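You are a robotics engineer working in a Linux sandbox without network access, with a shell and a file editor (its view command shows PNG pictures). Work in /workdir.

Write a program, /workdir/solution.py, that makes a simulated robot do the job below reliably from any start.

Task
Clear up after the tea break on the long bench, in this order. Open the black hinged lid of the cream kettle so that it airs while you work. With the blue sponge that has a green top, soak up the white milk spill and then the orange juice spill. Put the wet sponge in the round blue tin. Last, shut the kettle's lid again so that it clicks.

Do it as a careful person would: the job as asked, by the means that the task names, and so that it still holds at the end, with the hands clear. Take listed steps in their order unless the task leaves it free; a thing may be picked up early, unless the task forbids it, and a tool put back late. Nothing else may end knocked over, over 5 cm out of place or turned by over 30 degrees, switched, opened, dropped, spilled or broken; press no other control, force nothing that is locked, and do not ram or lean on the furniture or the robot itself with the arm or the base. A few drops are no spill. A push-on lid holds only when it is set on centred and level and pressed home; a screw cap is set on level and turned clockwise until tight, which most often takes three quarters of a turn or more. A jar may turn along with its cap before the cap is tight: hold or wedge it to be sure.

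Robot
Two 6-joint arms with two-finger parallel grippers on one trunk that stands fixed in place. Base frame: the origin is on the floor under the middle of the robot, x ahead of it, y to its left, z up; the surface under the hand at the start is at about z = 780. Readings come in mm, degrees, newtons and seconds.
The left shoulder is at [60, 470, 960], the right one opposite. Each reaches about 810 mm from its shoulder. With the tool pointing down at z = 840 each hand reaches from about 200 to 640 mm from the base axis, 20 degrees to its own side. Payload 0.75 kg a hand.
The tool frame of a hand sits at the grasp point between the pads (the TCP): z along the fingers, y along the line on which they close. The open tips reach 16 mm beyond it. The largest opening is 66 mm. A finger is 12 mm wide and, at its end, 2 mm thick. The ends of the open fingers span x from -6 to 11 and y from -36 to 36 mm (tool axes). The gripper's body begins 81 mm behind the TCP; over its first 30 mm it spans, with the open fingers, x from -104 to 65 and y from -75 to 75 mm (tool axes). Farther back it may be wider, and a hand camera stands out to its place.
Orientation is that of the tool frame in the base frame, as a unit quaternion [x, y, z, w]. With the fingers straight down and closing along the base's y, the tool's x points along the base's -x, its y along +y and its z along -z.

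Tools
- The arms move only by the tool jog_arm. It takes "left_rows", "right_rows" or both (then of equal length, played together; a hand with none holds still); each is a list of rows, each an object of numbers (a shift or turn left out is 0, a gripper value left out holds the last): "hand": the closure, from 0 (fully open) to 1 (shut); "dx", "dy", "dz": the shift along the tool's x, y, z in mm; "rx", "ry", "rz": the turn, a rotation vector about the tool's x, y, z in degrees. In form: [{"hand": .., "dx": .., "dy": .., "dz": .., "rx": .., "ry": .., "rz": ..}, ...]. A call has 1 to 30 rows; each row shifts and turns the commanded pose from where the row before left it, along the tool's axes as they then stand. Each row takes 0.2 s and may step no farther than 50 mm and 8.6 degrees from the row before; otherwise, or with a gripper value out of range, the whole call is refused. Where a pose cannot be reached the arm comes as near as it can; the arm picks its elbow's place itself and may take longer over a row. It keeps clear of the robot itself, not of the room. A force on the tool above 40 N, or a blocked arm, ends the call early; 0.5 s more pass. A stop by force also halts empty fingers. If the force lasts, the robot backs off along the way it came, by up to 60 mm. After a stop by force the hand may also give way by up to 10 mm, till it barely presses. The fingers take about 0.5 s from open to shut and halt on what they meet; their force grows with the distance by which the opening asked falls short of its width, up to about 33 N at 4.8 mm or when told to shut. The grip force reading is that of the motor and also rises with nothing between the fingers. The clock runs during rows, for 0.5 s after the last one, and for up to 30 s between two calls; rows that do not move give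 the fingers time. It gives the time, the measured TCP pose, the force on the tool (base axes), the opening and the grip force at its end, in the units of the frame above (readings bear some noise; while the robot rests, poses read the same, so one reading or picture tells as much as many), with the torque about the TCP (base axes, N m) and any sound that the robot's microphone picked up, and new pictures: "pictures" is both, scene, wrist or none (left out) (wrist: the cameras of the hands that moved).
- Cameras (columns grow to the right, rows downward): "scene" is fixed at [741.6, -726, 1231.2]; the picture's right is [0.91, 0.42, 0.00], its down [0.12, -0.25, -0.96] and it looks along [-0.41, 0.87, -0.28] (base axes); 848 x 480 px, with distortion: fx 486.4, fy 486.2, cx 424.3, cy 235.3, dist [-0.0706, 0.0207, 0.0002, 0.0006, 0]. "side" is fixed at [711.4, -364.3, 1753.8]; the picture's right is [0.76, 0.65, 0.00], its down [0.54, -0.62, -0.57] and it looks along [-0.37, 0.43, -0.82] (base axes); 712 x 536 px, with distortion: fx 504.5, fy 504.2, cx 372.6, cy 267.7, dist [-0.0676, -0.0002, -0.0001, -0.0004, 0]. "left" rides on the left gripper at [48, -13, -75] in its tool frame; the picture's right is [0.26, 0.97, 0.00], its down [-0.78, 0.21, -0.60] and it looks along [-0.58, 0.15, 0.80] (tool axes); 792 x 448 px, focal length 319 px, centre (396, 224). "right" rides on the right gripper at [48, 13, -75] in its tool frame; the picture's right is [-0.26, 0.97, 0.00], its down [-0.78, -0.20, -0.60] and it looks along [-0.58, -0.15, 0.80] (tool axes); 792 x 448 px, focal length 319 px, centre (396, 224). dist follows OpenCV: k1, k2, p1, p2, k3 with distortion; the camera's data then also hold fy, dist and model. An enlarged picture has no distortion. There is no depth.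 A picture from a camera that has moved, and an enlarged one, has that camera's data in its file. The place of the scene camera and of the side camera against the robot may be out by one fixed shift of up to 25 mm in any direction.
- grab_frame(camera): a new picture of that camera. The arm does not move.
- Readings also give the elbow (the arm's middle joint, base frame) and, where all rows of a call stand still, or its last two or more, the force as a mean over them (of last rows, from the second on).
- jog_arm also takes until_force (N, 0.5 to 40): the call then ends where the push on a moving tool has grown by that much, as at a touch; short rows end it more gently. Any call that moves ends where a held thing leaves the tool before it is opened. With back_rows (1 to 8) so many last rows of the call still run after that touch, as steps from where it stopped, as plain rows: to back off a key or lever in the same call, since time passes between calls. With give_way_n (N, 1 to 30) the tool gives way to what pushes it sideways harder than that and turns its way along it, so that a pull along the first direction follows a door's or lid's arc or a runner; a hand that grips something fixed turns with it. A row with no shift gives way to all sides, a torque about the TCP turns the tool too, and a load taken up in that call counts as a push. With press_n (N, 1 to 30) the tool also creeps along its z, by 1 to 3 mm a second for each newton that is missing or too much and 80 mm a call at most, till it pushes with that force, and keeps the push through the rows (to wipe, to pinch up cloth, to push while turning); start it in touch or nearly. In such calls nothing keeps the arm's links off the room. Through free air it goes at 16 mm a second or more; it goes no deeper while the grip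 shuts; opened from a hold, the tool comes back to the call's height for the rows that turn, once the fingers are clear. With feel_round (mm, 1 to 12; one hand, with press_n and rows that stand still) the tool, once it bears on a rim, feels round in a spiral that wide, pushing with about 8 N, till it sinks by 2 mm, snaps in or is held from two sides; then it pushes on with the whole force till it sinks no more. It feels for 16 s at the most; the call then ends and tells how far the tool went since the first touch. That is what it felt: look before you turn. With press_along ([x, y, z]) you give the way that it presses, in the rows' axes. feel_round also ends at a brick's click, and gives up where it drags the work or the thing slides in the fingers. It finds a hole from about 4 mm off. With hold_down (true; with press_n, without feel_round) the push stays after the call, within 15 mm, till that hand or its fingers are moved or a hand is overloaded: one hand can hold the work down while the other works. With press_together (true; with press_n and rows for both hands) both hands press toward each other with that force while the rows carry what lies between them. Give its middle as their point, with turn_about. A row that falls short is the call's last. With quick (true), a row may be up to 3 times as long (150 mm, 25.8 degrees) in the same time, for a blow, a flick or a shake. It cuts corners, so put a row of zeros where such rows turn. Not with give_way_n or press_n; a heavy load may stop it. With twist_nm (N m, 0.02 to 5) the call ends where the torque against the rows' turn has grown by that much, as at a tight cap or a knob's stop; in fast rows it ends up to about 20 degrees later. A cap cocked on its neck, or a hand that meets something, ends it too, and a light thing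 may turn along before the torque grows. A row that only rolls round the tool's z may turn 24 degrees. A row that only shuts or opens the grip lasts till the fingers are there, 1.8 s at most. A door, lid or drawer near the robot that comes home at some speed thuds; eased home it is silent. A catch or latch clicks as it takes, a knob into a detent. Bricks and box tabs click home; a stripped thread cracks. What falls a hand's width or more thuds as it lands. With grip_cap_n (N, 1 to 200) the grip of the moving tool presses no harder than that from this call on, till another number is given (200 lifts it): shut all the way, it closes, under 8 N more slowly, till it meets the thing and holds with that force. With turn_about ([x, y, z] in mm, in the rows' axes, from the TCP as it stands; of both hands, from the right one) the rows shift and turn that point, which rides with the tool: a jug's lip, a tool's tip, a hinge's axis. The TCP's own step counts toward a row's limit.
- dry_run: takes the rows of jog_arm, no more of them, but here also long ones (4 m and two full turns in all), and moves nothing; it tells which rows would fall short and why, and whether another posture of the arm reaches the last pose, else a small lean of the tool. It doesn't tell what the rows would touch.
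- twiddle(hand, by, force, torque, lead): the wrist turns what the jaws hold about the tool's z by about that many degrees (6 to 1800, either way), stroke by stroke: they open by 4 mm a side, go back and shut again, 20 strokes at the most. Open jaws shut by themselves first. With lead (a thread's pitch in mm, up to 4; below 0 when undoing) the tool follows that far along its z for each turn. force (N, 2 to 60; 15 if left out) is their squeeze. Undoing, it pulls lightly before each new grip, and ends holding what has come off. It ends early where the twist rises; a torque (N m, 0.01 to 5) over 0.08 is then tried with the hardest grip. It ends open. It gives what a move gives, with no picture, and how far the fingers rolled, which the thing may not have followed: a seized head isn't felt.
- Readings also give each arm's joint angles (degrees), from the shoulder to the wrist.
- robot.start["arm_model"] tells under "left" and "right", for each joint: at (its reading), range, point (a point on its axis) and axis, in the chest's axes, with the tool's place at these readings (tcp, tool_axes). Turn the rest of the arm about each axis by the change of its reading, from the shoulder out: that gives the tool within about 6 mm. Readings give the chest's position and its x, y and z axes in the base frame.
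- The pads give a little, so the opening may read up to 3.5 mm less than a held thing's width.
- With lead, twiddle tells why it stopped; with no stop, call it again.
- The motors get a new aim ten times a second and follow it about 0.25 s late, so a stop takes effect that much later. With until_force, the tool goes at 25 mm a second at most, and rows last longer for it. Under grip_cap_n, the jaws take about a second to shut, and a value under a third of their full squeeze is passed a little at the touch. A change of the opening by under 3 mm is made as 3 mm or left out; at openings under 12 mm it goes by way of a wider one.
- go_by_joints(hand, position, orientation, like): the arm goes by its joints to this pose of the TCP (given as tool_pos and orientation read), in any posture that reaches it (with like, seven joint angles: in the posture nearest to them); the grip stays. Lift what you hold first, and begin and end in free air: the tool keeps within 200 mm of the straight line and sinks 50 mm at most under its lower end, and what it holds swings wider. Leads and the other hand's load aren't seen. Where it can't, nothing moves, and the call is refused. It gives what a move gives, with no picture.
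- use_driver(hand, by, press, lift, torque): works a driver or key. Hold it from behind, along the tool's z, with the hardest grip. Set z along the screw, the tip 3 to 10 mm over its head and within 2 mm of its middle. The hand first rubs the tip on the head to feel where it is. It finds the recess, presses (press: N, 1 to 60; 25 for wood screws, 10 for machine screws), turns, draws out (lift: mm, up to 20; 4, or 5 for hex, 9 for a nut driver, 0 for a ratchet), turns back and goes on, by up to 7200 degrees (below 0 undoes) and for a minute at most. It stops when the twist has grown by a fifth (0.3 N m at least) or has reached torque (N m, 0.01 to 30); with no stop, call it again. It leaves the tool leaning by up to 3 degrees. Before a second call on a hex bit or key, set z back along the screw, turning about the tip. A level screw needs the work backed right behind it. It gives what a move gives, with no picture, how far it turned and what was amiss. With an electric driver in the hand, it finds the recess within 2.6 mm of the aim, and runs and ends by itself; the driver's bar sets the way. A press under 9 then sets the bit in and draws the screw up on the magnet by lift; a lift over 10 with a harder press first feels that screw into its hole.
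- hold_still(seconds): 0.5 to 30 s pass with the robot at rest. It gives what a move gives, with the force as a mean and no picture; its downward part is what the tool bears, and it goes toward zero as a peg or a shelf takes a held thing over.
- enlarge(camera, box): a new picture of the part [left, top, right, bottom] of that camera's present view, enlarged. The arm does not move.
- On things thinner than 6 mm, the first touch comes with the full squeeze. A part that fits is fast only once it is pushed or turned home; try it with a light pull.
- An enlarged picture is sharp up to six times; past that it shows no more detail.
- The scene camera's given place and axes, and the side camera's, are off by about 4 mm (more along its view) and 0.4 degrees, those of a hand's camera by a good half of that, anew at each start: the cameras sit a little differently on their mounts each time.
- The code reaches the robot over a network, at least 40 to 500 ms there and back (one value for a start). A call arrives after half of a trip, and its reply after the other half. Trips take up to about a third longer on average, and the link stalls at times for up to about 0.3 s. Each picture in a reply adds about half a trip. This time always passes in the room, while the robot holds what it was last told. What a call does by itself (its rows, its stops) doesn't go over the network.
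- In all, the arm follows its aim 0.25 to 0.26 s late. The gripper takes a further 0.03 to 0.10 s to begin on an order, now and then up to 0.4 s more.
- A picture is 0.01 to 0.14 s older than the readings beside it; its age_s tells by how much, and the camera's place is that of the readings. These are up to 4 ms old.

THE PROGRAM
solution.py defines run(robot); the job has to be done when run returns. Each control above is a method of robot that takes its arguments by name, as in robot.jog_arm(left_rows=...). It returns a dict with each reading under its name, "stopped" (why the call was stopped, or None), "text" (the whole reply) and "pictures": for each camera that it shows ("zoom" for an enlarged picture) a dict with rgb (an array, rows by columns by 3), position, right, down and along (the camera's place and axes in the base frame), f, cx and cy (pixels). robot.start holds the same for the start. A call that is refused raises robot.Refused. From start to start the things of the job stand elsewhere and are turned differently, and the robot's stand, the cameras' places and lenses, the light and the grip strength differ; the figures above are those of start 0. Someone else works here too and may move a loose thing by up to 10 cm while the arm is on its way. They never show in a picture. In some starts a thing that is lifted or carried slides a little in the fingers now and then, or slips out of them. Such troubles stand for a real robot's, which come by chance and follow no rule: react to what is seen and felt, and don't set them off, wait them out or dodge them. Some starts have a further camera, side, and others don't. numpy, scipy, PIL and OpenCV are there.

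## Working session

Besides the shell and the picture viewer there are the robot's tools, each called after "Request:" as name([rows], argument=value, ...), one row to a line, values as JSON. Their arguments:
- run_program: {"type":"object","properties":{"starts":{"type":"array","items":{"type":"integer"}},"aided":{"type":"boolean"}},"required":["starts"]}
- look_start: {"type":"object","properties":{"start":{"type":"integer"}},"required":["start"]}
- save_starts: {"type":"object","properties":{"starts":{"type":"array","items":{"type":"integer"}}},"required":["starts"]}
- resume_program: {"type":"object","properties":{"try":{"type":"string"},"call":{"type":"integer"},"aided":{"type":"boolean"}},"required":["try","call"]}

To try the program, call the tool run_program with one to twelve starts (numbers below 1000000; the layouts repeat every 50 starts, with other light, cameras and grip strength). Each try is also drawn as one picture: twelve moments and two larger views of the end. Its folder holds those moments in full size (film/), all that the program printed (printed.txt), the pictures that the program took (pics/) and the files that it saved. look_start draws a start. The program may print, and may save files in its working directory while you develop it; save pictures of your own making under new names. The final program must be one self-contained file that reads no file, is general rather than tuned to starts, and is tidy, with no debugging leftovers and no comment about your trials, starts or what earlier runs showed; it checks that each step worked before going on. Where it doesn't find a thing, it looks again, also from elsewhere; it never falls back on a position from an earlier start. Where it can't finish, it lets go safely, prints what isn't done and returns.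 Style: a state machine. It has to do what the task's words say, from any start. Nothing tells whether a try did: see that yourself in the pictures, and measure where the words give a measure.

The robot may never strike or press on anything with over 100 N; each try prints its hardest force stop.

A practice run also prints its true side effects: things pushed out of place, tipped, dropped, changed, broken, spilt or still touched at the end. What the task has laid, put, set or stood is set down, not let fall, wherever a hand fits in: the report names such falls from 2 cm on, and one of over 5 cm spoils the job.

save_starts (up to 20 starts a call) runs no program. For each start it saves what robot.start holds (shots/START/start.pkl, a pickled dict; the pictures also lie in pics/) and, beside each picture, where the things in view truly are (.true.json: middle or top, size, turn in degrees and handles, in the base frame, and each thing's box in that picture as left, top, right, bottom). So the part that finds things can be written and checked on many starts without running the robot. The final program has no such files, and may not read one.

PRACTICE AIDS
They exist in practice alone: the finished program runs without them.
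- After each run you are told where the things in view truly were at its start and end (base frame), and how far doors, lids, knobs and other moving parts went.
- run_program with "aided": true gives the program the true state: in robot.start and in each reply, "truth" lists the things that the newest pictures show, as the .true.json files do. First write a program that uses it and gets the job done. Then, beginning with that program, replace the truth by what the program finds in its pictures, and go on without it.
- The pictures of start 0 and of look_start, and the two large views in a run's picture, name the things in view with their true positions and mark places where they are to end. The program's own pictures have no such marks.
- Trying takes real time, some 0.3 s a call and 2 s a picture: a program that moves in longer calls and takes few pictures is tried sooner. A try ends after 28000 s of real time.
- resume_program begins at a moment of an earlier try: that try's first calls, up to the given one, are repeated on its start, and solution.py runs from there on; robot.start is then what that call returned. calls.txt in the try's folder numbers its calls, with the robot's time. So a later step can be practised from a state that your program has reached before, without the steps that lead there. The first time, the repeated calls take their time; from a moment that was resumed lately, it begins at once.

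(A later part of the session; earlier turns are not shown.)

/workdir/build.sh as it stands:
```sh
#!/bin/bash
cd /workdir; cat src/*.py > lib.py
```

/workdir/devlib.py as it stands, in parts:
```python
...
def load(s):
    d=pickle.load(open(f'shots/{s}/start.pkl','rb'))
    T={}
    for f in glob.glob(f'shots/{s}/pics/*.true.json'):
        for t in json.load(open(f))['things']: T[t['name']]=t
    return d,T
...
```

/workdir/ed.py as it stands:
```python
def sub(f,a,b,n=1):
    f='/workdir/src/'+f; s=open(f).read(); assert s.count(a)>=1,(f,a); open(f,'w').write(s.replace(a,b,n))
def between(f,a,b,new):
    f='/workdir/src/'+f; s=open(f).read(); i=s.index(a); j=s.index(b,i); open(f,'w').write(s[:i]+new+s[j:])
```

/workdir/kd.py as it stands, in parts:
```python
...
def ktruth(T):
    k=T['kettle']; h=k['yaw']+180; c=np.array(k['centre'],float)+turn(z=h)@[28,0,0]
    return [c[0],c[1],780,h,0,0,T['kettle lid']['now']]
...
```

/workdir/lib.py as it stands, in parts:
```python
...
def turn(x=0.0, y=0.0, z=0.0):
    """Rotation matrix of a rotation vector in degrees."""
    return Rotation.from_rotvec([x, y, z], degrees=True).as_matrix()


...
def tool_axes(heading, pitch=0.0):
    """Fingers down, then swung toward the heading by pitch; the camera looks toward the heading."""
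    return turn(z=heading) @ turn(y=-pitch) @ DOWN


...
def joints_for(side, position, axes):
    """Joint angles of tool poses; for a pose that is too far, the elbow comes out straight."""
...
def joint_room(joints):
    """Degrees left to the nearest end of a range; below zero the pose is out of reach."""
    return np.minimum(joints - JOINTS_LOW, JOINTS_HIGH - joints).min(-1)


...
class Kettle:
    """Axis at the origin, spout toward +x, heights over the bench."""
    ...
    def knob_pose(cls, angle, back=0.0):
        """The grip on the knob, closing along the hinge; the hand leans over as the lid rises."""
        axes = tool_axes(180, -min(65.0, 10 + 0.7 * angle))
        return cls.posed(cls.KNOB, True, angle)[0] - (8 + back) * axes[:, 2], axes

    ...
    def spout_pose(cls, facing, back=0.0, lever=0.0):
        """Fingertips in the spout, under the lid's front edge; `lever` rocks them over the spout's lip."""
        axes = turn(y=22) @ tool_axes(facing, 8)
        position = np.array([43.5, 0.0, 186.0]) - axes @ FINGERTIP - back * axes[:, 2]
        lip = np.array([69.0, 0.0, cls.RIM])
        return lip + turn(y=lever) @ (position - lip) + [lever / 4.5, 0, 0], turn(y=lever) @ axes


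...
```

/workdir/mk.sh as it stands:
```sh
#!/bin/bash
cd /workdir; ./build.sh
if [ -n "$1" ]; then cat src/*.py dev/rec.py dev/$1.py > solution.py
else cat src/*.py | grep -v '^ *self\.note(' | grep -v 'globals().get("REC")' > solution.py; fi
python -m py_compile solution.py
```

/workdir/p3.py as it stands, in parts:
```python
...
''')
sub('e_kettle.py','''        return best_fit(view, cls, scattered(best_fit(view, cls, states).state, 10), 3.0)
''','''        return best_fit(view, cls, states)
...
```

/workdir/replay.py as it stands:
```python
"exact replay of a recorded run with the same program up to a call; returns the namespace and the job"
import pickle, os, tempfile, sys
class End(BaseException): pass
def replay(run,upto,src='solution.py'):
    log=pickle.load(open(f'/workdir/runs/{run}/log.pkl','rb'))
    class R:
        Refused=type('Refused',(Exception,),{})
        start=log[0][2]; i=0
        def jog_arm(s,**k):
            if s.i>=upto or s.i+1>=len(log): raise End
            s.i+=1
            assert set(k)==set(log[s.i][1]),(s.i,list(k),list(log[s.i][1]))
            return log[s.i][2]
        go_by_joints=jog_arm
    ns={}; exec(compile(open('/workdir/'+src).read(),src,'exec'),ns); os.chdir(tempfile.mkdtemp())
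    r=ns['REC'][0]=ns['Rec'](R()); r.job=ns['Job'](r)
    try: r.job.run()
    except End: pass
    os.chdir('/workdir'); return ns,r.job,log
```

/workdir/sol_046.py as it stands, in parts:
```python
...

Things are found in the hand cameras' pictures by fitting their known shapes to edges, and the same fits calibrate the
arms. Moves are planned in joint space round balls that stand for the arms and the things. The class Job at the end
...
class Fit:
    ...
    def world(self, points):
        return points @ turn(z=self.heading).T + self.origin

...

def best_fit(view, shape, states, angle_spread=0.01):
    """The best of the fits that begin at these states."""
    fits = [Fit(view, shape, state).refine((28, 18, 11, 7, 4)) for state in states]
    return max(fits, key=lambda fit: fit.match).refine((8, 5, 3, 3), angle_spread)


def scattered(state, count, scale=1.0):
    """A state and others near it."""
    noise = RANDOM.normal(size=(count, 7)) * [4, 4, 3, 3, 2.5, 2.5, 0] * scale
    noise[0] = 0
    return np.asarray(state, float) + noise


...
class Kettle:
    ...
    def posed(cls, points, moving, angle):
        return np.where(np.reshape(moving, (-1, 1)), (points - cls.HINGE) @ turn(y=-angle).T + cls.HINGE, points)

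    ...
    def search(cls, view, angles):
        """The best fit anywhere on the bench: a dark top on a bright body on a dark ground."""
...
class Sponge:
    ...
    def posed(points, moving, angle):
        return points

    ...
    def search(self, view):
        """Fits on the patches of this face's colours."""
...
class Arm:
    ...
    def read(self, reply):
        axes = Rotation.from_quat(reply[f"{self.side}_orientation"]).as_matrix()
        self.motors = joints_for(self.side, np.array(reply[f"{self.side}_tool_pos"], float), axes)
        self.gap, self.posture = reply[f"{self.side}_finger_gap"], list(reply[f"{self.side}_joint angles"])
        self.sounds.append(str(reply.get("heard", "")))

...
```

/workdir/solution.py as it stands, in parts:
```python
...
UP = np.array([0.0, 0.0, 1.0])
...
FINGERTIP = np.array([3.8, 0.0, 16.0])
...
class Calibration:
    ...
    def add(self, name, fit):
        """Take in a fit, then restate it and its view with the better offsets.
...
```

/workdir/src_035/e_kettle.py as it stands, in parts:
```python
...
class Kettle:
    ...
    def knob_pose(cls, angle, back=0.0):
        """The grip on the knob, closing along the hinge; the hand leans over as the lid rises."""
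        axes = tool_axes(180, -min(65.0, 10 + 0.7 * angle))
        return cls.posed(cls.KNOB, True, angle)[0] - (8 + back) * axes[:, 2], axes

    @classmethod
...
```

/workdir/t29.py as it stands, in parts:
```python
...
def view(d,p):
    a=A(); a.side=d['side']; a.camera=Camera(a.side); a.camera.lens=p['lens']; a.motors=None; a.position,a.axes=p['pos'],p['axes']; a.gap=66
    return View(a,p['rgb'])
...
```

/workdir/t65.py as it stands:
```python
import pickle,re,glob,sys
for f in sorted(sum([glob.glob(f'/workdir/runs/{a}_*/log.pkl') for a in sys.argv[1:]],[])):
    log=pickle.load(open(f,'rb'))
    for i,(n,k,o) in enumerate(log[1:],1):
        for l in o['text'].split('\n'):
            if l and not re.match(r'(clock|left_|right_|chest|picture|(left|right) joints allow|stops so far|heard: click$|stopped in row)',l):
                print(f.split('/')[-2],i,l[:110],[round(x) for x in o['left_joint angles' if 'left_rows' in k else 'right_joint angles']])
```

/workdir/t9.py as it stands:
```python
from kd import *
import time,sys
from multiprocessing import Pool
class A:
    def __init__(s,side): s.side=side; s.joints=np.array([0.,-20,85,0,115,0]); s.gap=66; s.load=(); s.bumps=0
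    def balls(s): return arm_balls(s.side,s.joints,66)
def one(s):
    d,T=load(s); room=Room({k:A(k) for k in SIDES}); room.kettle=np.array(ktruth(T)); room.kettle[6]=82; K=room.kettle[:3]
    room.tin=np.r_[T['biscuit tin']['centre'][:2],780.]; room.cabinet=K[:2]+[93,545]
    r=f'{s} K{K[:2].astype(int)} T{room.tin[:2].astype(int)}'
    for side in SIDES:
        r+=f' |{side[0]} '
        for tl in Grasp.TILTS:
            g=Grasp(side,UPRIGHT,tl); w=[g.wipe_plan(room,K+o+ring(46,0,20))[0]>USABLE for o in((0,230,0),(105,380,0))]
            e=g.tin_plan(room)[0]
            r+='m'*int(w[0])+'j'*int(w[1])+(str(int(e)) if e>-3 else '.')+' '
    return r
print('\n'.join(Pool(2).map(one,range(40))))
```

View /workdir/v/a.png

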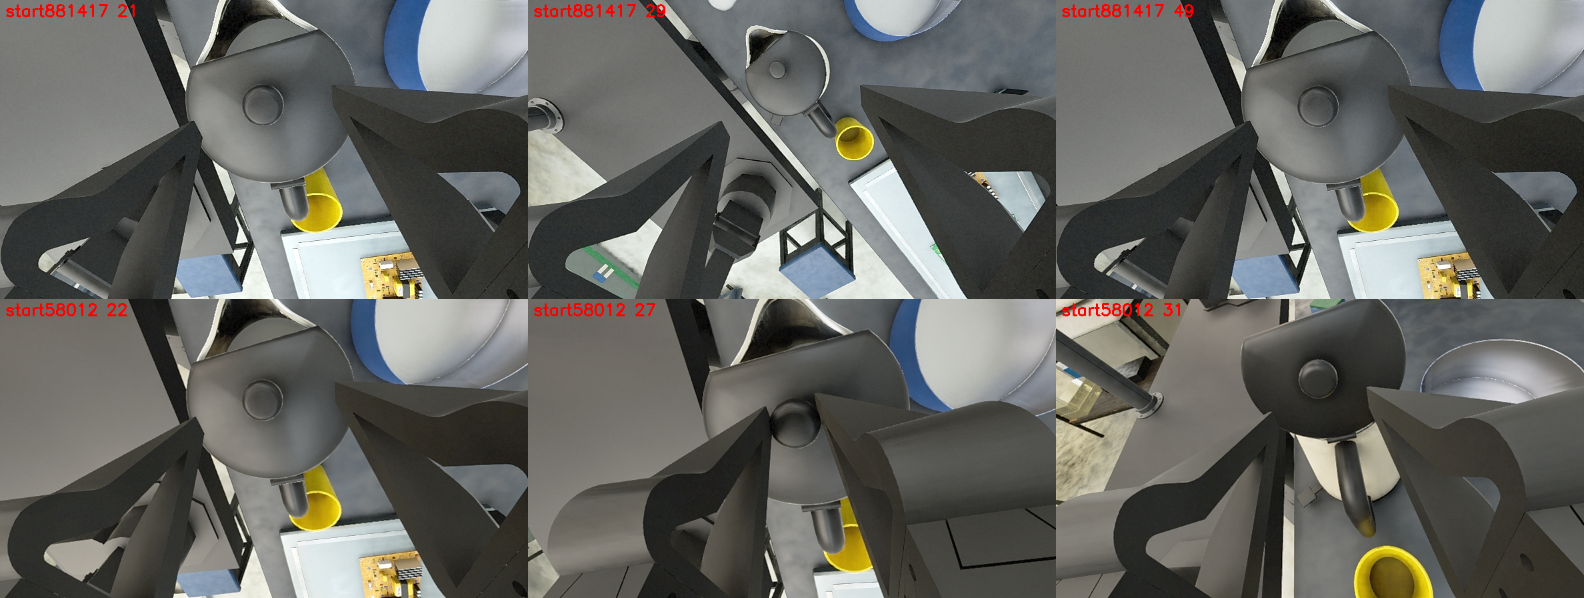

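```bash
cd /workdir && cat > t72.py <<'E'
import sys,glob,re,os
os.environ['OMP_NUM_THREADS']='1'
from replay import *
import numpy as np
from multiprocessing import Pool
def one(run):
    L=open(f'/workdir/runs/{run}/notes.txt').read()
    n=int(re.search(r'\[(\d+)\] \d+s trial',L).group(1))
    try: ns,job,log=replay(run,n,src=sys.argv[2])
    except AssertionError as e: return f'{run} diverged'
    arm=job.lid_arm; K=ns['Kettle']; view=ns['View'](arm,log[n][2]['pictures'][arm.side]['rgb'])
    fit=ns['best_fit'](view,K,ns['scattered']([*job.room.kettle[:6],16],20),4.0)
    knob=fit.world(K.posed(K.KNOB,True,fit.angle)[0])
    return f"{run} {((knob-view.position)@(ns['turn'](*fit.error)@view.axes)).round(1)} {fit.angle:.1f} {fit.match:.2f}"
print('\n'.join(Pool(2).map(one,[os.path.basename(p) for p in sorted(glob.glob(f'/workdir/runs/{sys.argv[1]}_*'))])))
E
OMP_NUM_THREADS=1 python t72.py 046 sol_046.py 2>&1 | grep -v "^raise_lid\|^recover"; OMP_NUM_THREADS=1 python t72.py 045 sol_045.py 2>&1 | grep -v "^pry"
```

```text
046_start100005 [-0.7  0.1  9.5] 14.9 0.83
046_start250123 [ 0.7 -0.1  5.1] 17.4 0.81
046_start321727 [0.4 0.7 6. ] 16.6 0.77
046_start412735 [-1.   0.4  6.3] 16.9 0.86
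046_start519306 [0.3 0.5 5.8] 16.8 0.80
046_start58012 [0.8 0.4 8.8] 14.7 0.88
046_start666624 [0.7 0.7 4.4] 18.3 0.80
046_start734202 [-0.3  0.6  5.3] 17.2 0.80
046_start777739 [ 2.6 -0.6  8.5] 16.5 0.78
046_start881417 [0.4 0.6 8. ] 15.9 0.84
046_start903230 [-1.4  0.3 13.5] 17.8 0.83
046_start999913 [-0.4 -0.9  7.5] 16.6 0.77
045_start350 [1.2 0.4 6.5] 17.2 0.80
045_start351 [-0.1  0.1  8.9] 16.6 0.83
045_start355 [ 0.5 -0.4  5.5] 16.4 0.76
045_start360 [-0.2 -0.2  6.5] 17.0 0.74
045_start362 [ 1.5 -0.4  7.9] 17.0 0.84
045_start365 [0.4 0.  5.7] 16.1 0.82
045_start369 [2.6 0.2 9.9] 14.7 0.84
045_start370 [ 1.1 -0.3  5.7] 16.6 0.81
045_start371 [-0.7 -0.1  6.1] 16.2 0.82
045_start377 [0.1 0.8 4.7] 17.7 0.82
045_start378 [-0.4  0.1  9.7] 14.6 0.79
045_start383 [-0.5  0.8  7.2] 15.6 0.83
```

```bash
cd /workdir && cat > p74.py <<'E'
from ed import *
sub('e_kettle.py','''        return cls.posed(cls.KNOB, True, angle)[0] - (8 + back) * axes[:, 2], axes
''','''        return cls.posed(cls.KNOB, True, angle)[0] - axes @ (FINGERTIP + (back - 8) * UP), axes
''')
E
PYTHONPATH=. python p74.py; ./mk.sh d2; cp solution.py sol_047.py
```

```text
(no output)
```

Request:
run_program(starts=[881467,58062,204405,630,71523,340008,9114,482036,150026,867534,26022,700011])

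```text
start 881467: the program ran to its end; ended at 381 s after 130 calls; force stops 0; side effects: none; picture: runs/047_start881467/film.png
truly, at the start (base frame, mm): kettle lid middle [331.0, -303.0, 979.0], turned to -0.0 degrees (shut 0.0, open 82.0); sponge middle [268.0, 233.0, 796.0]; biscuit tin middle [585.0, -298.0, 822.0], turned 115.0 degrees; kettle middle [330.0, -331.0, 878.0], turned -90.0 degrees; old television middle [622.0, 590.0, 1272.0], turned -90.0 degrees; kettle switch middle [233.0, -355.0, 802.0], turned to -0.0 degrees (shut 0.0, open 14.0); yellow pot middle [350.0, -490.0, 830.0], turned -180.0 degrees
truly, at the end (base frame, mm): kettle lid middle [331.0, -304.0, 979.0], turned to -0.0 degrees (shut 0.0, open 82.0); sponge middle [581.0, -291.0, 800.0]; biscuit tin middle [585.0, -298.0, 822.0], turned 115.0 degrees; old television middle [622.0, 590.0, 1272.0], turned -90.0 degrees; yellow pot middle [350.0, -490.0, 830.0], turned -180.0 degrees; kettle middle [331.0, -332.0, 878.0], turned -89.0 degrees; kettle switch middle [235.0, -358.0, 802.0], turned to 0.0 degrees (shut 0.0, open 14.0)
truly, parts that move: kettle lid turns from 0 (shut) to 82 (open) degrees: -0 at the start, -0 to 82 on the way, -0 at the end; kettle switch turns from 0 (shut) to 14 (open) degrees: -0 at the start, -0 to -0 on the way, 0 at the end
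All done.

start 58062: the program ran to its end; ended at 380 s after 134 calls; force stops 0; side effects: none; picture: runs/047_start58062/film.png
truly, at the start (base frame, mm): kettle lid middle [331.0, -253.0, 979.0], turned to -0.0 degrees (shut 0.0, open 82.0); sponge middle [315.0, 270.0, 796.0]; biscuit tin middle [543.0, -211.0, 822.0], turned 87.0 degrees; kettle middle [330.0, -281.0, 878.0], turned -90.0 degrees; old television middle [622.0, 640.0, 1272.0], turned -90.0 degrees; kettle switch middle [233.0, -305.0, 802.0], turned to -0.0 degrees (shut 0.0, open 14.0); yellow pot middle [350.0, -440.0, 830.0], turned -180.0 degrees
truly, at the end (base frame, mm): kettle lid middle [331.0, -254.0, 979.0], turned to -0.0 degrees (shut 0.0, open 82.0); sponge middle [534.0, -183.0, 800.0]; biscuit tin middle [543.0, -211.0, 822.0], turned 87.0 degrees; yellow pot middle [350.0, -440.0, 830.0], turned -180.0 degrees; old television middle [622.0, 640.0, 1272.0], turned -90.0 degrees; kettle middle [331.0, -282.0, 878.0], turned -89.0 degrees; kettle switch middle [235.0, -308.0, 802.0], turned to 0.0 degrees (shut 0.0, open 14.0)
truly, parts that move: kettle lid turns from 0 (shut) to 82 (open) degrees: -0 at the start, -0 to 81.9 on the way, -0 at the end; kettle switch turns from 0 (shut) to 14 (open) degrees: -0 at the start, -0 to -0 on the way, 0 at the end
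All done.

start 204405: the program ran to its end; ended at 299 s after 110 calls; force stops 0; side effects: sponge was let fall 2 cm into its place; picture: runs/047_start204405/film.png
truly, at the start (base frame, mm): kettle lid middle [330.0, -154.0, 979.0], turned to -0.0 degrees (shut 0.0, open 82.0); sponge middle [301.0, 214.0, 796.0]; biscuit tin middle [575.0, -58.0, 822.0], turned -117.0 degrees; kettle middle [330.0, -182.0, 878.0], turned -90.0 degrees; kettle switch middle [233.0, -206.0, 802.0], turned to -0.0 degrees (shut 0.0, open 14.0); yellow pot middle [350.0, -340.0, 830.0], turned 180.0 degrees
truly, at the end (base frame, mm): kettle lid middle [330.0, -154.0, 979.0], turned to -0.0 degrees (shut 0.0, open 82.0); sponge middle [579.0, -62.0, 800.0]; biscuit tin middle [574.0, -55.0, 822.0], turned -118.0 degrees; yellow pot middle [350.0, -340.0, 830.0], turned 180.0 degrees; old television middle [623.0, 740.0, 1272.0], turned -90.0 degrees
truly, parts that move: kettle lid turns from 0 (shut) to 82 (open) degrees: -0 at the start, -0 to 81.8 on the way, -0 at the end; kettle switch turns from 0 (shut) to 14 (open) degrees: -0 at the start, -0 to -0 on the way, 0 at the end
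All done.

start 630: the program ran to its end; ended at 378 s after 133 calls; force stops 0; side effects: none; picture: runs/047_start630/film.png
truly, at the start (base frame, mm): kettle lid middle [431.0, -353.0, 979.0], turned to -0.0 degrees (shut 0.0, open 82.0); sponge middle [342.0, 218.0, 796.0]; biscuit tin middle [682.0, -306.0, 822.0], turned -171.0 degrees; kettle middle [430.0, -381.0, 878.0], turned -90.0 degrees; kettle switch middle [333.0, -405.0, 802.0], turned to -0.0 degrees (shut 0.0, open 14.0); yellow pot middle [450.0, -540.0, 830.0], turned -180.0 degrees; old television middle [722.0, 540.0, 1272.0], turned -90.0 degrees
truly, at the end (base frame, mm): kettle lid middle [432.0, -354.0, 979.0], turned to -0.0 degrees (shut 0.0, open 82.0); sponge middle [687.0, -313.0, 800.0]; biscuit tin middle [682.0, -306.0, 822.0], turned -171.0 degrees; kettle middle [432.0, -382.0, 878.0], turned -89.0 degrees; kettle switch middle [335.0, -407.0, 802.0], turned to 0.0 degrees (shut 0.0, open 14.0); yellow pot middle [450.0, -540.0, 830.0], turned -180.0 degrees; old television middle [722.0, 540.0, 1272.0], turned -90.0 degrees
truly, parts that move: kettle lid turns from 0 (shut) to 82 (open) degrees: -0 at the start, -0 to 82 on the way, -0 at the end; kettle switch turns from 0 (shut) to 14 (open) degrees: -0 at the start, -0 to -0 on the way, 0 at the end
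All done.

start 71523: the program ran to its end; ended at 371 s after 142 calls; force stops 0; side effects: none; picture: runs/047_start71523/film.png
truly, at the start (base frame, mm): kettle lid middle [330.0, -154.0, 979.0], turned to -0.0 degrees (shut 0.0, open 82.0); sponge middle [270.0, 195.0, 796.0]; biscuit tin middle [595.0, -111.0, 822.0], turned 15.0 degrees; kettle middle [330.0, -182.0, 878.0], turned -90.0 degrees; kettle switch middle [233.0, -206.0, 802.0], turned to -0.0 degrees (shut 0.0, open 14.0); yellow pot middle [350.0, -340.0, 830.0], turned 180.0 degrees
truly, at the end (base frame, mm): kettle lid middle [330.0, -154.0, 979.0], turned to -0.0 degrees (shut 0.0, open 82.0); sponge middle [594.0, -87.0, 800.0]; biscuit tin middle [595.0, -111.0, 822.0], turned 15.0 degrees; yellow pot middle [350.0, -340.0, 830.0], turned 180.0 degrees; old television middle [623.0, 740.0, 1272.0], turned -90.0 degrees
truly, parts that move: kettle lid turns from 0 (shut) to 82 (open) degrees: -0 at the start, -0 to 81.9 on the way, -0 at the end; kettle switch turns from 0 (shut) to 14 (open) degrees: -0 at the start, -0 to -0 on the way, 0 at the end
All done.

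start 340008: the program ran to its end; ended at 365 s after 130 calls; force stops 0; side effects: none; picture: runs/047_start340008/film.png
truly, at the start (base frame, mm): kettle lid middle [330.0, -304.0, 979.0], turned to -0.0 degrees (shut 0.0, open 82.0); sponge middle [320.0, 245.0, 796.0]; biscuit tin middle [573.0, -204.0, 822.0], turned -88.0 degrees; kettle middle [330.0, -332.0, 878.0], turned -90.0 degrees; old television middle [623.0, 590.0, 1272.0], turned -90.0 degrees; kettle switch middle [233.0, -356.0, 802.0], turned to -0.0 degrees (shut 0.0, open 14.0); yellow pot middle [350.0, -490.0, 830.0], turned 180.0 degrees
truly, at the end (base frame, mm): kettle lid middle [332.0, -306.0, 979.0], turned to -0.0 degrees (shut 0.0, open 82.0); sponge middle [568.0, -203.0, 800.0]; biscuit tin middle [573.0, -204.0, 822.0], turned -88.0 degrees; old television middle [623.0, 590.0, 1272.0], turned -90.0 degrees; yellow pot middle [350.0, -490.0, 830.0], turned 180.0 degrees; kettle middle [332.0, -334.0, 878.0], turned -89.0 degrees; kettle switch middle [236.0, -359.0, 802.0], turned to 0.0 degrees (shut 0.0, open 14.0)
truly, parts that move: kettle lid turns from 0 (shut) to 82 (open) degrees: -0 at the start, -0 to 82 on the way, -0 at the end; kettle switch turns from 0 (shut) to 14 (open) degrees: -0 at the start, -0 to -0 on the way, 0 at the end
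All done.

start 9114: the program ran to its end; ended at 350 s after 131 calls; force stops 0; side effects: none; picture: runs/047_start9114/film.png
truly, at the start (base frame, mm): kettle lid middle [380.0, -404.0, 979.0], turned to -0.0 degrees (shut 0.0, open 82.0); sponge middle [294.0, 160.0, 796.0]; biscuit tin middle [636.0, -227.0, 822.0], turned -106.0 degrees; kettle middle [380.0, -432.0, 878.0], turned -90.0 degrees; kettle switch middle [283.0, -456.0, 802.0], turned to -0.0 degrees (shut 0.0, open 14.0); old television middle [673.0, 490.0, 1272.0], turned -90.0 degrees; yellow pot middle [400.0, -590.0, 830.0], turned 180.0 degrees
truly, at the end (base frame, mm): kettle lid middle [382.0, -403.0, 979.0], turned to -0.0 degrees (shut 0.0, open 82.0); sponge middle [652.0, -231.0, 800.0]; biscuit tin middle [636.0, -227.0, 822.0], turned -106.0 degrees; kettle middle [381.0, -431.0, 878.0], turned -90.0 degrees; old television middle [673.0, 490.0, 1272.0], turned -90.0 degrees; kettle switch middle [285.0, -455.0, 802.0], turned to 0.0 degrees (shut 0.0, open 14.0); yellow pot middle [400.0, -590.0, 830.0], turned 180.0 degrees
truly, parts that move: kettle lid turns from 0 (shut) to 82 (open) degrees: -0 at the start, -0 to 82 on the way, -0 at the end; kettle switch turns from 0 (shut) to 14 (open) degrees: -0 at the start, -0 to -0 on the way, 0 at the end
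All done.

start 482036: the program ran to its end; ended at 327 s after 124 calls; force stops 0; side effects: sponge was let fall 3 cm into its place; picture: runs/047_start482036/film.png
truly, at the start (base frame, mm): kettle lid middle [330.0, -254.0, 979.0], turned to -0.0 degrees (shut 0.0, open 82.0); sponge middle [389.0, 244.0, 796.0]; biscuit tin middle [544.0, -79.0, 822.0], turned -6.0 degrees; kettle middle [330.0, -282.0, 878.0], turned -90.0 degrees; old television middle [623.0, 640.0, 1272.0], turned -90.0 degrees; kettle switch middle [233.0, -306.0, 802.0], turned to -0.0 degrees (shut 0.0, open 14.0); yellow pot middle [350.0, -440.0, 830.0], turned 180.0 degrees
truly, at the end (base frame, mm): kettle lid middle [332.0, -254.0, 979.0], turned to -0.0 degrees (shut 0.0, open 82.0); sponge middle [547.0, -76.0, 800.0]; biscuit tin middle [544.0, -79.0, 822.0], turned -6.0 degrees; yellow pot middle [350.0, -440.0, 830.0], turned 180.0 degrees; old television middle [623.0, 640.0, 1272.0], turned -90.0 degrees; kettle middle [332.0, -282.0, 878.0], turned -88.0 degrees; kettle switch middle [236.0, -309.0, 802.0], turned to 0.0 degrees (shut 0.0, open 14.0)
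truly, parts that move: kettle lid turns from 0 (shut) to 82 (open) degrees: -0 at the start, -0 to 82 on the way, -0 at the end; kettle switch turns from 0 (shut) to 14 (open) degrees: -0 at the start, -0 to -0 on the way, 0 at the end
All done.

start 150026: the program ran to its end; ended at 415 s after 141 calls; force stops 0; side effects: none; picture: runs/047_start150026/film.png
truly, at the start (base frame, mm): kettle lid middle [380.0, -204.0, 979.0], turned to -0.0 degrees (shut 0.0, open 82.0); sponge middle [339.0, 179.0, 796.0]; biscuit tin middle [613.0, -152.0, 822.0], turned 8.0 degrees; kettle middle [380.0, -232.0, 878.0], turned -90.0 degrees; kettle switch middle [283.0, -256.0, 802.0], turned to -0.0 degrees (shut 0.0, open 14.0); yellow pot middle [400.0, -390.0, 830.0], turned 180.0 degrees; old television middle [673.0, 690.0, 1272.0], turned -90.0 degrees
truly, at the end (base frame, mm): kettle lid middle [381.0, -204.0, 979.0], turned to -0.0 degrees (shut 0.0, open 82.0); sponge middle [593.0, -124.0, 800.0]; biscuit tin middle [613.0, -152.0, 822.0], turned 8.0 degrees; yellow pot middle [400.0, -390.0, 830.0], turned 180.0 degrees; kettle middle [380.0, -232.0, 878.0], turned -89.0 degrees; old television middle [673.0, 690.0, 1272.0], turned -90.0 degrees; kettle switch middle [284.0, -257.0, 802.0], turned to 0.0 degrees (shut 0.0, open 14.0)
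truly, parts that move: kettle lid turns from 0 (shut) to 82 (open) degrees: -0 at the start, -0 to 81.9 on the way, -0 at the end; kettle switch turns from 0 (shut) to 14 (open) degrees: -0 at the start, -0 to -0 on the way, 0 at the end
All done.

start 867534: the program ran to its end; ended at 431 s after 155 calls; force stops 0; side effects: none; picture: runs/047_start867534/film.png
truly, at the start (base frame, mm): kettle lid middle [330.0, -254.0, 979.0], turned to -0.0 degrees (shut 0.0, open 82.0); sponge middle [353.0, 244.0, 796.0]; biscuit tin middle [546.0, -136.0, 822.0], turned 165.0 degrees; kettle middle [330.0, -282.0, 878.0], turned -90.0 degrees; old television middle [623.0, 640.0, 1272.0], turned -90.0 degrees; kettle switch middle [233.0, -306.0, 802.0], turned to -0.0 degrees (shut 0.0, open 14.0); yellow pot middle [350.0, -440.0, 830.0], turned 180.0 degrees
truly, at the end (base frame, mm): kettle lid middle [331.0, -254.0, 979.0], turned to -0.0 degrees (shut 0.0, open 82.0); sponge middle [516.0, -121.0, 800.0]; biscuit tin middle [546.0, -136.0, 822.0], turned 165.0 degrees; old television middle [623.0, 640.0, 1272.0], turned -90.0 degrees; yellow pot middle [350.0, -440.0, 830.0], turned 180.0 degrees; kettle middle [331.0, -282.0, 878.0], turned -90.0 degrees; kettle switch middle [234.0, -307.0, 802.0], turned to 0.0 degrees (shut 0.0, open 14.0)
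truly, parts that move: kettle lid turns from 0 (shut) to 82 (open) degrees: -0 at the start, -0 to 81.8 on the way, -0 at the end; kettle switch turns from 0 (shut) to 14 (open) degrees: -0 at the start, -0 to -0 on the way, 0 at the end
All done.

start 26022: the program ran to its end; ended at 477 s after 166 calls; force stops 0; side effects: sponge was let fall 3 cm into its place; picture: runs/047_start26022/film.png
truly, at the start (base frame, mm): kettle lid middle [380.0, -204.0, 979.0], turned to -0.0 degrees (shut 0.0, open 82.0); sponge middle [296.0, 339.0, 796.0]; biscuit tin middle [606.0, -103.0, 822.0], turned 0.0 degrees; kettle middle [380.0, -232.0, 878.0], turned -90.0 degrees; kettle switch middle [283.0, -256.0, 802.0], turned to -0.0 degrees (shut 0.0, open 14.0); old television middle [673.0, 690.0, 1272.0], turned -90.0 degrees
truly, at the end (base frame, mm): kettle lid middle [382.0, -204.0, 979.0], turned to -0.0 degrees (shut 0.0, open 82.0); sponge middle [582.0, -123.0, 800.0]; biscuit tin middle [600.0, -109.0, 822.0], turned -4.0 degrees; yellow pot middle [400.0, -390.0, 830.0], turned 180.0 degrees; kettle middle [382.0, -232.0, 878.0], turned -89.0 degrees; kettle switch middle [286.0, -257.0, 802.0], turned to 0.0 degrees (shut 0.0, open 14.0)
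truly, parts that move: kettle lid turns from 0 (shut) to 82 (open) degrees: -0 at the start, -0 to 82 on the way, -0 at the end; kettle switch turns from 0 (shut) to 14 (open) degrees: -0 at the start, -0 to -0 on the way, 0 at the end
All done.

start 700011: the program ran to its end; ended at 376 s after 133 calls; force stops 0; side effects: none; picture: runs/047_start700011/film.png
truly, at the start (base frame, mm): kettle lid middle [331.0, -303.0, 979.0], turned to -0.0 degrees (shut 0.0, open 82.0); sponge middle [295.0, 264.0, 796.0]; biscuit tin middle [582.0, -288.0, 822.0], turned -10.0 degrees; kettle middle [330.0, -331.0, 878.0], turned -90.0 degrees; old television middle [622.0, 590.0, 1272.0], turned -90.0 degrees; kettle switch middle [233.0, -355.0, 802.0], turned to -0.0 degrees (shut 0.0, open 14.0); yellow pot middle [350.0, -490.0, 830.0], turned -180.0 degrees
truly, at the end (base frame, mm): kettle lid middle [332.0, -305.0, 979.0], turned to -0.0 degrees (shut 0.0, open 82.0); sponge middle [580.0, -275.0, 800.0]; biscuit tin middle [582.0, -288.0, 822.0], turned -10.0 degrees; old television middle [622.0, 590.0, 1272.0], turned -90.0 degrees; yellow pot middle [350.0, -490.0, 830.0], turned -180.0 degrees; kettle middle [332.0, -333.0, 878.0], turned -88.0 degrees; kettle switch middle [236.0, -360.0, 802.0], turned to 0.0 degrees (shut 0.0, open 14.0)
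truly, parts that move: kettle lid turns from 0 (shut) to 82 (open) degrees: -0 at the start, -0 to 81.8 on the way, -0 at the end; kettle switch turns from 0 (shut) to 14 (open) degrees: -0 at the start, -0 to -0 on the way, 0 at the end
All done.
```

```bash
cd /workdir && python t65.py 047; grep -h " knob " runs/047_*/notes.txt | awk '{print $4}' | sort -n | uniq -c | tr '\n' ' '; echo; ./mk.sh && cp solution.py sol_final1.py && wc -l solution.py && grep -n -i -E "note\(|truth|REC\b|open\(|pickle|start [0-9]|trial|debug|runs?/" solution.py; grep -n "print(" solution.py; python - <<'E'
import ast,re
src=open('/workdir/solution.py').read(); t=ast.parse(src)
names=set()
for n in ast.walk(t):
    if isinstance(n,(ast.FunctionDef,ast.ClassDef)): names.add(n.name)
    if isinstance(n,ast.Name) and isinstance(n.ctx,ast.Store): names.add(n.id)
    if isinstance(n,ast.Attribute) and isinstance(n.ctx,ast.Store): names.add(n.attr)
    if isinstance(n,ast.alias): names.add(n.asname or n.name)
print('used once:',[n for n in names if len(re.findall(r'\b'+re.escape(n)+r'\b',src))<2])
for f in ast.walk(t):
    if isinstance(f,ast.FunctionDef):
        st={n.id for n in ast.walk(f) if isinstance(n,ast.Name) and isinstance(n.ctx,ast.Store)}|{a.arg for a in f.args.args}
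        ld={n.id for n in ast.walk(f) if isinstance(n,ast.Name) and isinstance(n.ctx,ast.Load)}
        u=st-ld-{'_','self','cls'}
        if u: print(f.name,u)
E
```

```text
047_start71523 2 right hand out of reach, approached as far as the arm can: row 5 (row 5: joint 5 at its end (1 is at the shoul [63, 42, 0, 29, -22, 125, 53]
      4 23.00      11 23.10       7 23.20       2 23.30 
1809 solution.py
1426:    def catch_holds(self, fit, trial):
1428:        self.swing(fit, fit.angle, trial)
1431:                        for lift, angle in ((0, trial), (15, 0)))
1435:        fit, trial, tries = self.take_knob(), 16.0, min(self.visits[self.raise_lid], 4)
1436:        if fit.angle < trial and self.catch_holds(fit, trial):
1437:            self.swing(fit, trial, 0)
1441:        self.swing(fit, max(fit.angle, trial), LID_OPEN + 2 * tries)
1203:            print(f"{action.__name__}: {trouble}")
1232:        print("Not done: " + "; ".join(CHORES[chore] for chore in self.todo) if self.todo else "All done.")
1439:            print("raise_lid: the catch still holds")
1444:            print("raise_lid: the lid does not stand fully open")
used once: []
blobs {'count'}
refine {'found'}
posed {'angle', 'moving'}
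posed {'angle', 'moving'}
```

```bash
cd /workdir && cat > t73.py <<'E'
from lib import *
def room(side,K,pose):
    spin=turn(z=90); p,a=pose
    return joint_room(joints_for(side,np.r_[K,780]+spin@p,spin@a))
for side in ('right','left'):
  print(side,' spout70/spout32/lever9-drawn | knob3,70 / knob45 / knob82,70')
  for y in (-53,-103,-140,-190,-240,-290,-340,-390,-490):
    r=f'{y:5d}'
    for x in (280,330,380,430,480):
        K=(x,y)
        f=max((-90,90),key=lambda f:room(side,K,Kettle.spout_pose(f)))
        v=[room(side,K,Kettle.spout_pose(f,70)),room(side,K,Kettle.spout_pose(f,32)),room(side,K,Kettle.spout_pose(f,22,9)),
           room(side,K,Kettle.knob_pose(3,70)),room(side,K,Kettle.knob_pose(45)),room(side,K,Kettle.knob_pose(82,70))]
        r+='  | '+' '.join(f'{int(a):3d}' for a in v)
    print(r)
E
./build.sh; python t73.py; python - <<'E'
exec(open('/workdir/t9.py').read().split('def one')[0])
from collections import Counter
print(sorted(Counter(tuple(int(round(v,-1)) for v in ktruth(load(s)[1])[:2]) for s in range(40)).items()))
E
```

```text
right  spout70/spout32/lever9-drawn | knob3,70 / knob45 / knob82,70
  -53  | -15 -15 -15  18  34  39  | -15 -15 -15  23  39  48  | -15 -15 -15  16  43  51  | -15 -15 -15 -15  47  49  | -15 -15 -15 -15  35  46
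 -103  | -15   4 -10  22  37  37  | -15  -6 -15  28  41  45  | -15 -15 -15  28  45  44  | -15 -15 -15  16  50  42  | -15 -15 -15 -15  43  40
 -140  |   2  12   2  26  41  36  |  -2   9   0  31  44  38  | -15   4 -15  30  48  38  | -15 -15 -15  25  52  37  | -15 -15 -15   4  46  36
 -190  |  11  18  10  31  46  27  |   9  17   9  34  50  29  |   6  15   7  32  52  30  | -15  10   0  28  48  30  | -15 -15 -15  21  45  30
 -240  |  16  23  16  35  43  18  |  15  23  16  34  48  21  |  14  22  15  32  46  23  |  11  19  12  29  44  24  |  -4  14   5  23  41  24
 -290  |  20  27  21  33  40  10  |  20  27  21  33  41  14  |  20  27  21  31  41  16  |  18  25  19  29  39  17  |  14  22  16  24  37  18
 -340  |  22  29  24  30  32   4  |  24  31  25  31  34   8  |  24  31  26  30  35  10  |  23  30  25  28  34  11  |  20  27  23  24  32  12
 -390  |  24  32  27  27  25   0  |  27  34  29  29  28   2  |  28  35  30  29  29   4  |  27  34  30  27  29   5  |  25  32  28  24  27   6
 -490  |  29  36  33  22  15  -9  |  32  40  37  24  18  -7  |  34  42  39  25  19  -6  |  35  42  39  23  19  -6  |  33  40  38  20  17  -7
left  spout70/spout32/lever9-drawn | knob3,70 / knob45 / knob82,70
  -53  |  49  43  30 -15 -26 -42  |  47  45  33 -15 -24 -39  |  38  39  37 -15 -23 -37  |  24  26  36 -15 -21 -34  |   1   4  23 -15 -19 -32
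 -103  |  40  40  33 -15 -26 -42  |  32  33  37 -15 -24 -39  |  20  21  35 -15 -22 -37  |  -3  -1  22 -15 -21 -35  | -15 -15  -4 -15 -19 -32
 -140  |  27  28  37 -15 -25 -42  |  16  17  34 -15 -24 -40  |  -6  -4  22 -15 -22 -37  | -15 -15   1 -15 -21 -35  | -15 -15 -15 -15 -19 -33
 -190  | -10  -8  23 -15 -24 -42  | -15 -15  11 -15 -23 -40  | -15 -15 -15 -15 -22 -38  | -15 -15 -15 -15 -20 -36  | -15 -15 -15 -15 -19 -34
 -240  | -15 -15 -15 -15 -24 -42  | -15 -15 -15 -15 -23 -40  | -15 -15 -15 -15 -22 -38  | -15 -15 -15 -15 -20 -36  | -15 -15 -15 -15 -19 -34
 -290  | -15 -15 -15 -15 -23 -42  | -15 -15 -15 -15 -22 -40  | -15 -15 -15 -15 -21 -38  | -15 -15 -15 -15 -20 -36  | -15 -15 -15 -15 -19 -35
 -340  | -15 -15 -15 -15 -23 -41  | -15 -15 -15 -15 -22 -40  | -15 -15 -15 -15 -21 -38  | -15 -15 -15 -15 -20 -37  | -15 -15 -15 -15 -19 -35
 -390  | -15 -15 -15 -15 -23 -41  | -15 -15 -15 -15 -22 -40  | -15 -15 -15 -15 -21 -38  | -15 -15 -15 -15 -20 -37  | -15 -15 -15 -15 -19 -35
 -490  | -15 -15 -15 -15 -22 -41  | -15 -15 -15 -15 -21 -40  | -15 -15 -15 -15 -20 -39  | -15 -15 -15 -15 -19 -37  | -15 -15 -15 -15 -19 -36
[((330, -300), 7), ((330, -250), 12), ((330, -150), 6), ((380, -400), 1), ((380, -300), 5), ((380, -250), 1), ((380, -200), 6), ((430, -350), 1), ((430, -250), 1)]
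```

```bash
cd /workdir && cat > t74.py <<'E'
from lib import *
def pose(facing,back,lever,pitch,lean=22):
    axes = turn(y=lean) @ tool_axes(facing, pitch)
    position = np.array([43.5, 0.0, 186.0]) - axes @ FINGERTIP - back * axes[:, 2]
    lip = np.array([69.0, 0.0, 196])
    return lip + turn(y=lever) @ (position - lip) + [lever / 4.5, 0, 0], turn(y=lever) @ axes
def room(side,K,pose):
    spin=turn(z=90); p,a=pose
    return joint_room(joints_for(side,np.r_[K,780]+spin@p,spin@a))
print(np.round([ktr for ktr in [0]]))
for K in ((330,-143),(380,-143),(430,-193),(430,-143),(380,-93),(330,-93),(480,-240)):
  for side in ('right','left'):
    r=f'{K} {side[0]}'
    for pitch in (0,8,16,24):
      for f in ((-90,) if side=='right' else (-90,)):
        r+=f' | p{pitch}: '+' '.join(f'{int(room(side,K,pose(f,b,l,pitch))):3d}' for b,l in ((55,0),(32,0),(-2,0),(-2,12),(22,9)))
    print(r)
E
python t74.py; python - <<'E'
exec(open('/workdir/t9.py').read().split('def one')[0])
print(np.round(ktruth(load(5)[1]),1))
E
grep -h " levered " runs/04[2-7]_*/notes.txt | awk '{print $4}' | sort -n | uniq -c | tr '\n' ' '
```

```text
[0]
(330, -143) r | p0:  -8   2  11  -5 -11 | p8:   4  10  18   2   0 | p16:  12  17  24  10   8 | p24:  19  23  29  16  15
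(330, -143) l | p0:   0   2   4  28  26 | p8:  15  15  15  32  33 | p16:  24  24  22  29  35 | p24:  30  30  27  25  31
(380, -143) r | p0: -15 -15   5 -15 -15 | p8: -15   5  14  -3 -15 | p16:  10  15  22   7   5 | p24:  19  23  29  16  15
(380, -143) l | p0: -15 -15 -15  14   9 | p8: -11 -10 -15  24  21 | p16:  12  11   8  28  29 | p24:  22  20  17  27  32
(430, -193) r | p0: -15  -9   9 -15 -15 | p8:   4  11  19   5   1 | p16:  16  21  28  15  13 | p24:  26  30  35  23  22
(430, -193) l | p0: -15 -15 -15 -15 -15 | p8: -15 -15 -15 -15 -15 | p16: -15 -15 -15 -15 -15 | p24: -15 -15 -15 -15 -15
(430, -143) r | p0: -15 -15 -15 -15 -15 | p8: -15 -15  -1 -15 -15 | p16: -15   3  16 -15 -15 | p24:  15  21  27  13   9
(430, -143) l | p0: -15 -15 -15 -15 -15 | p8: -15 -15 -15   4  -1 | p16: -15 -15 -15  17  15 | p24:   7   4  -4  24  24
(380, -93) r | p0: -15 -15 -15 -15 -15 | p8: -15 -15 -15 -15 -15 | p16: -15 -15   3 -15 -15 | p24:  -7   7  18 -15 -15
(380, -93) l | p0:  12  14  16  31  31 | p8:  25  25  25  34  37 | p16:  34  34  31  26  32 | p24:  40  38  33  20  26
(330, -93) r | p0: -15 -15 -15 -16 -15 | p8: -15 -15   6 -15 -15 | p16: -15   5  15 -15 -15 | p24:   9  15  22   6   4
(330, -93) l | p0:  28  29  30  38  39 | p8:  36  37  34  30  36 | p16:  42  40  36  23  29 | p24:  42  40  37  19  25
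(480, -240) r | p0: -15 -15  10 -15 -15 | p8:   6  14  21   9   5 | p16:  21  25  31  20  18 | p24:  31  35  38  29  28
(480, -240) l | p0: -15 -15 -15 -15 -15 | p8: -15 -15 -15 -15 -15 | p16: -15 -15 -15 -15 -15 | p24: -15 -15 -15 -15 -15
[ 330. -154.  780.   90.    0.    0.   -0.]
     19 3      41 6       8 9 
```

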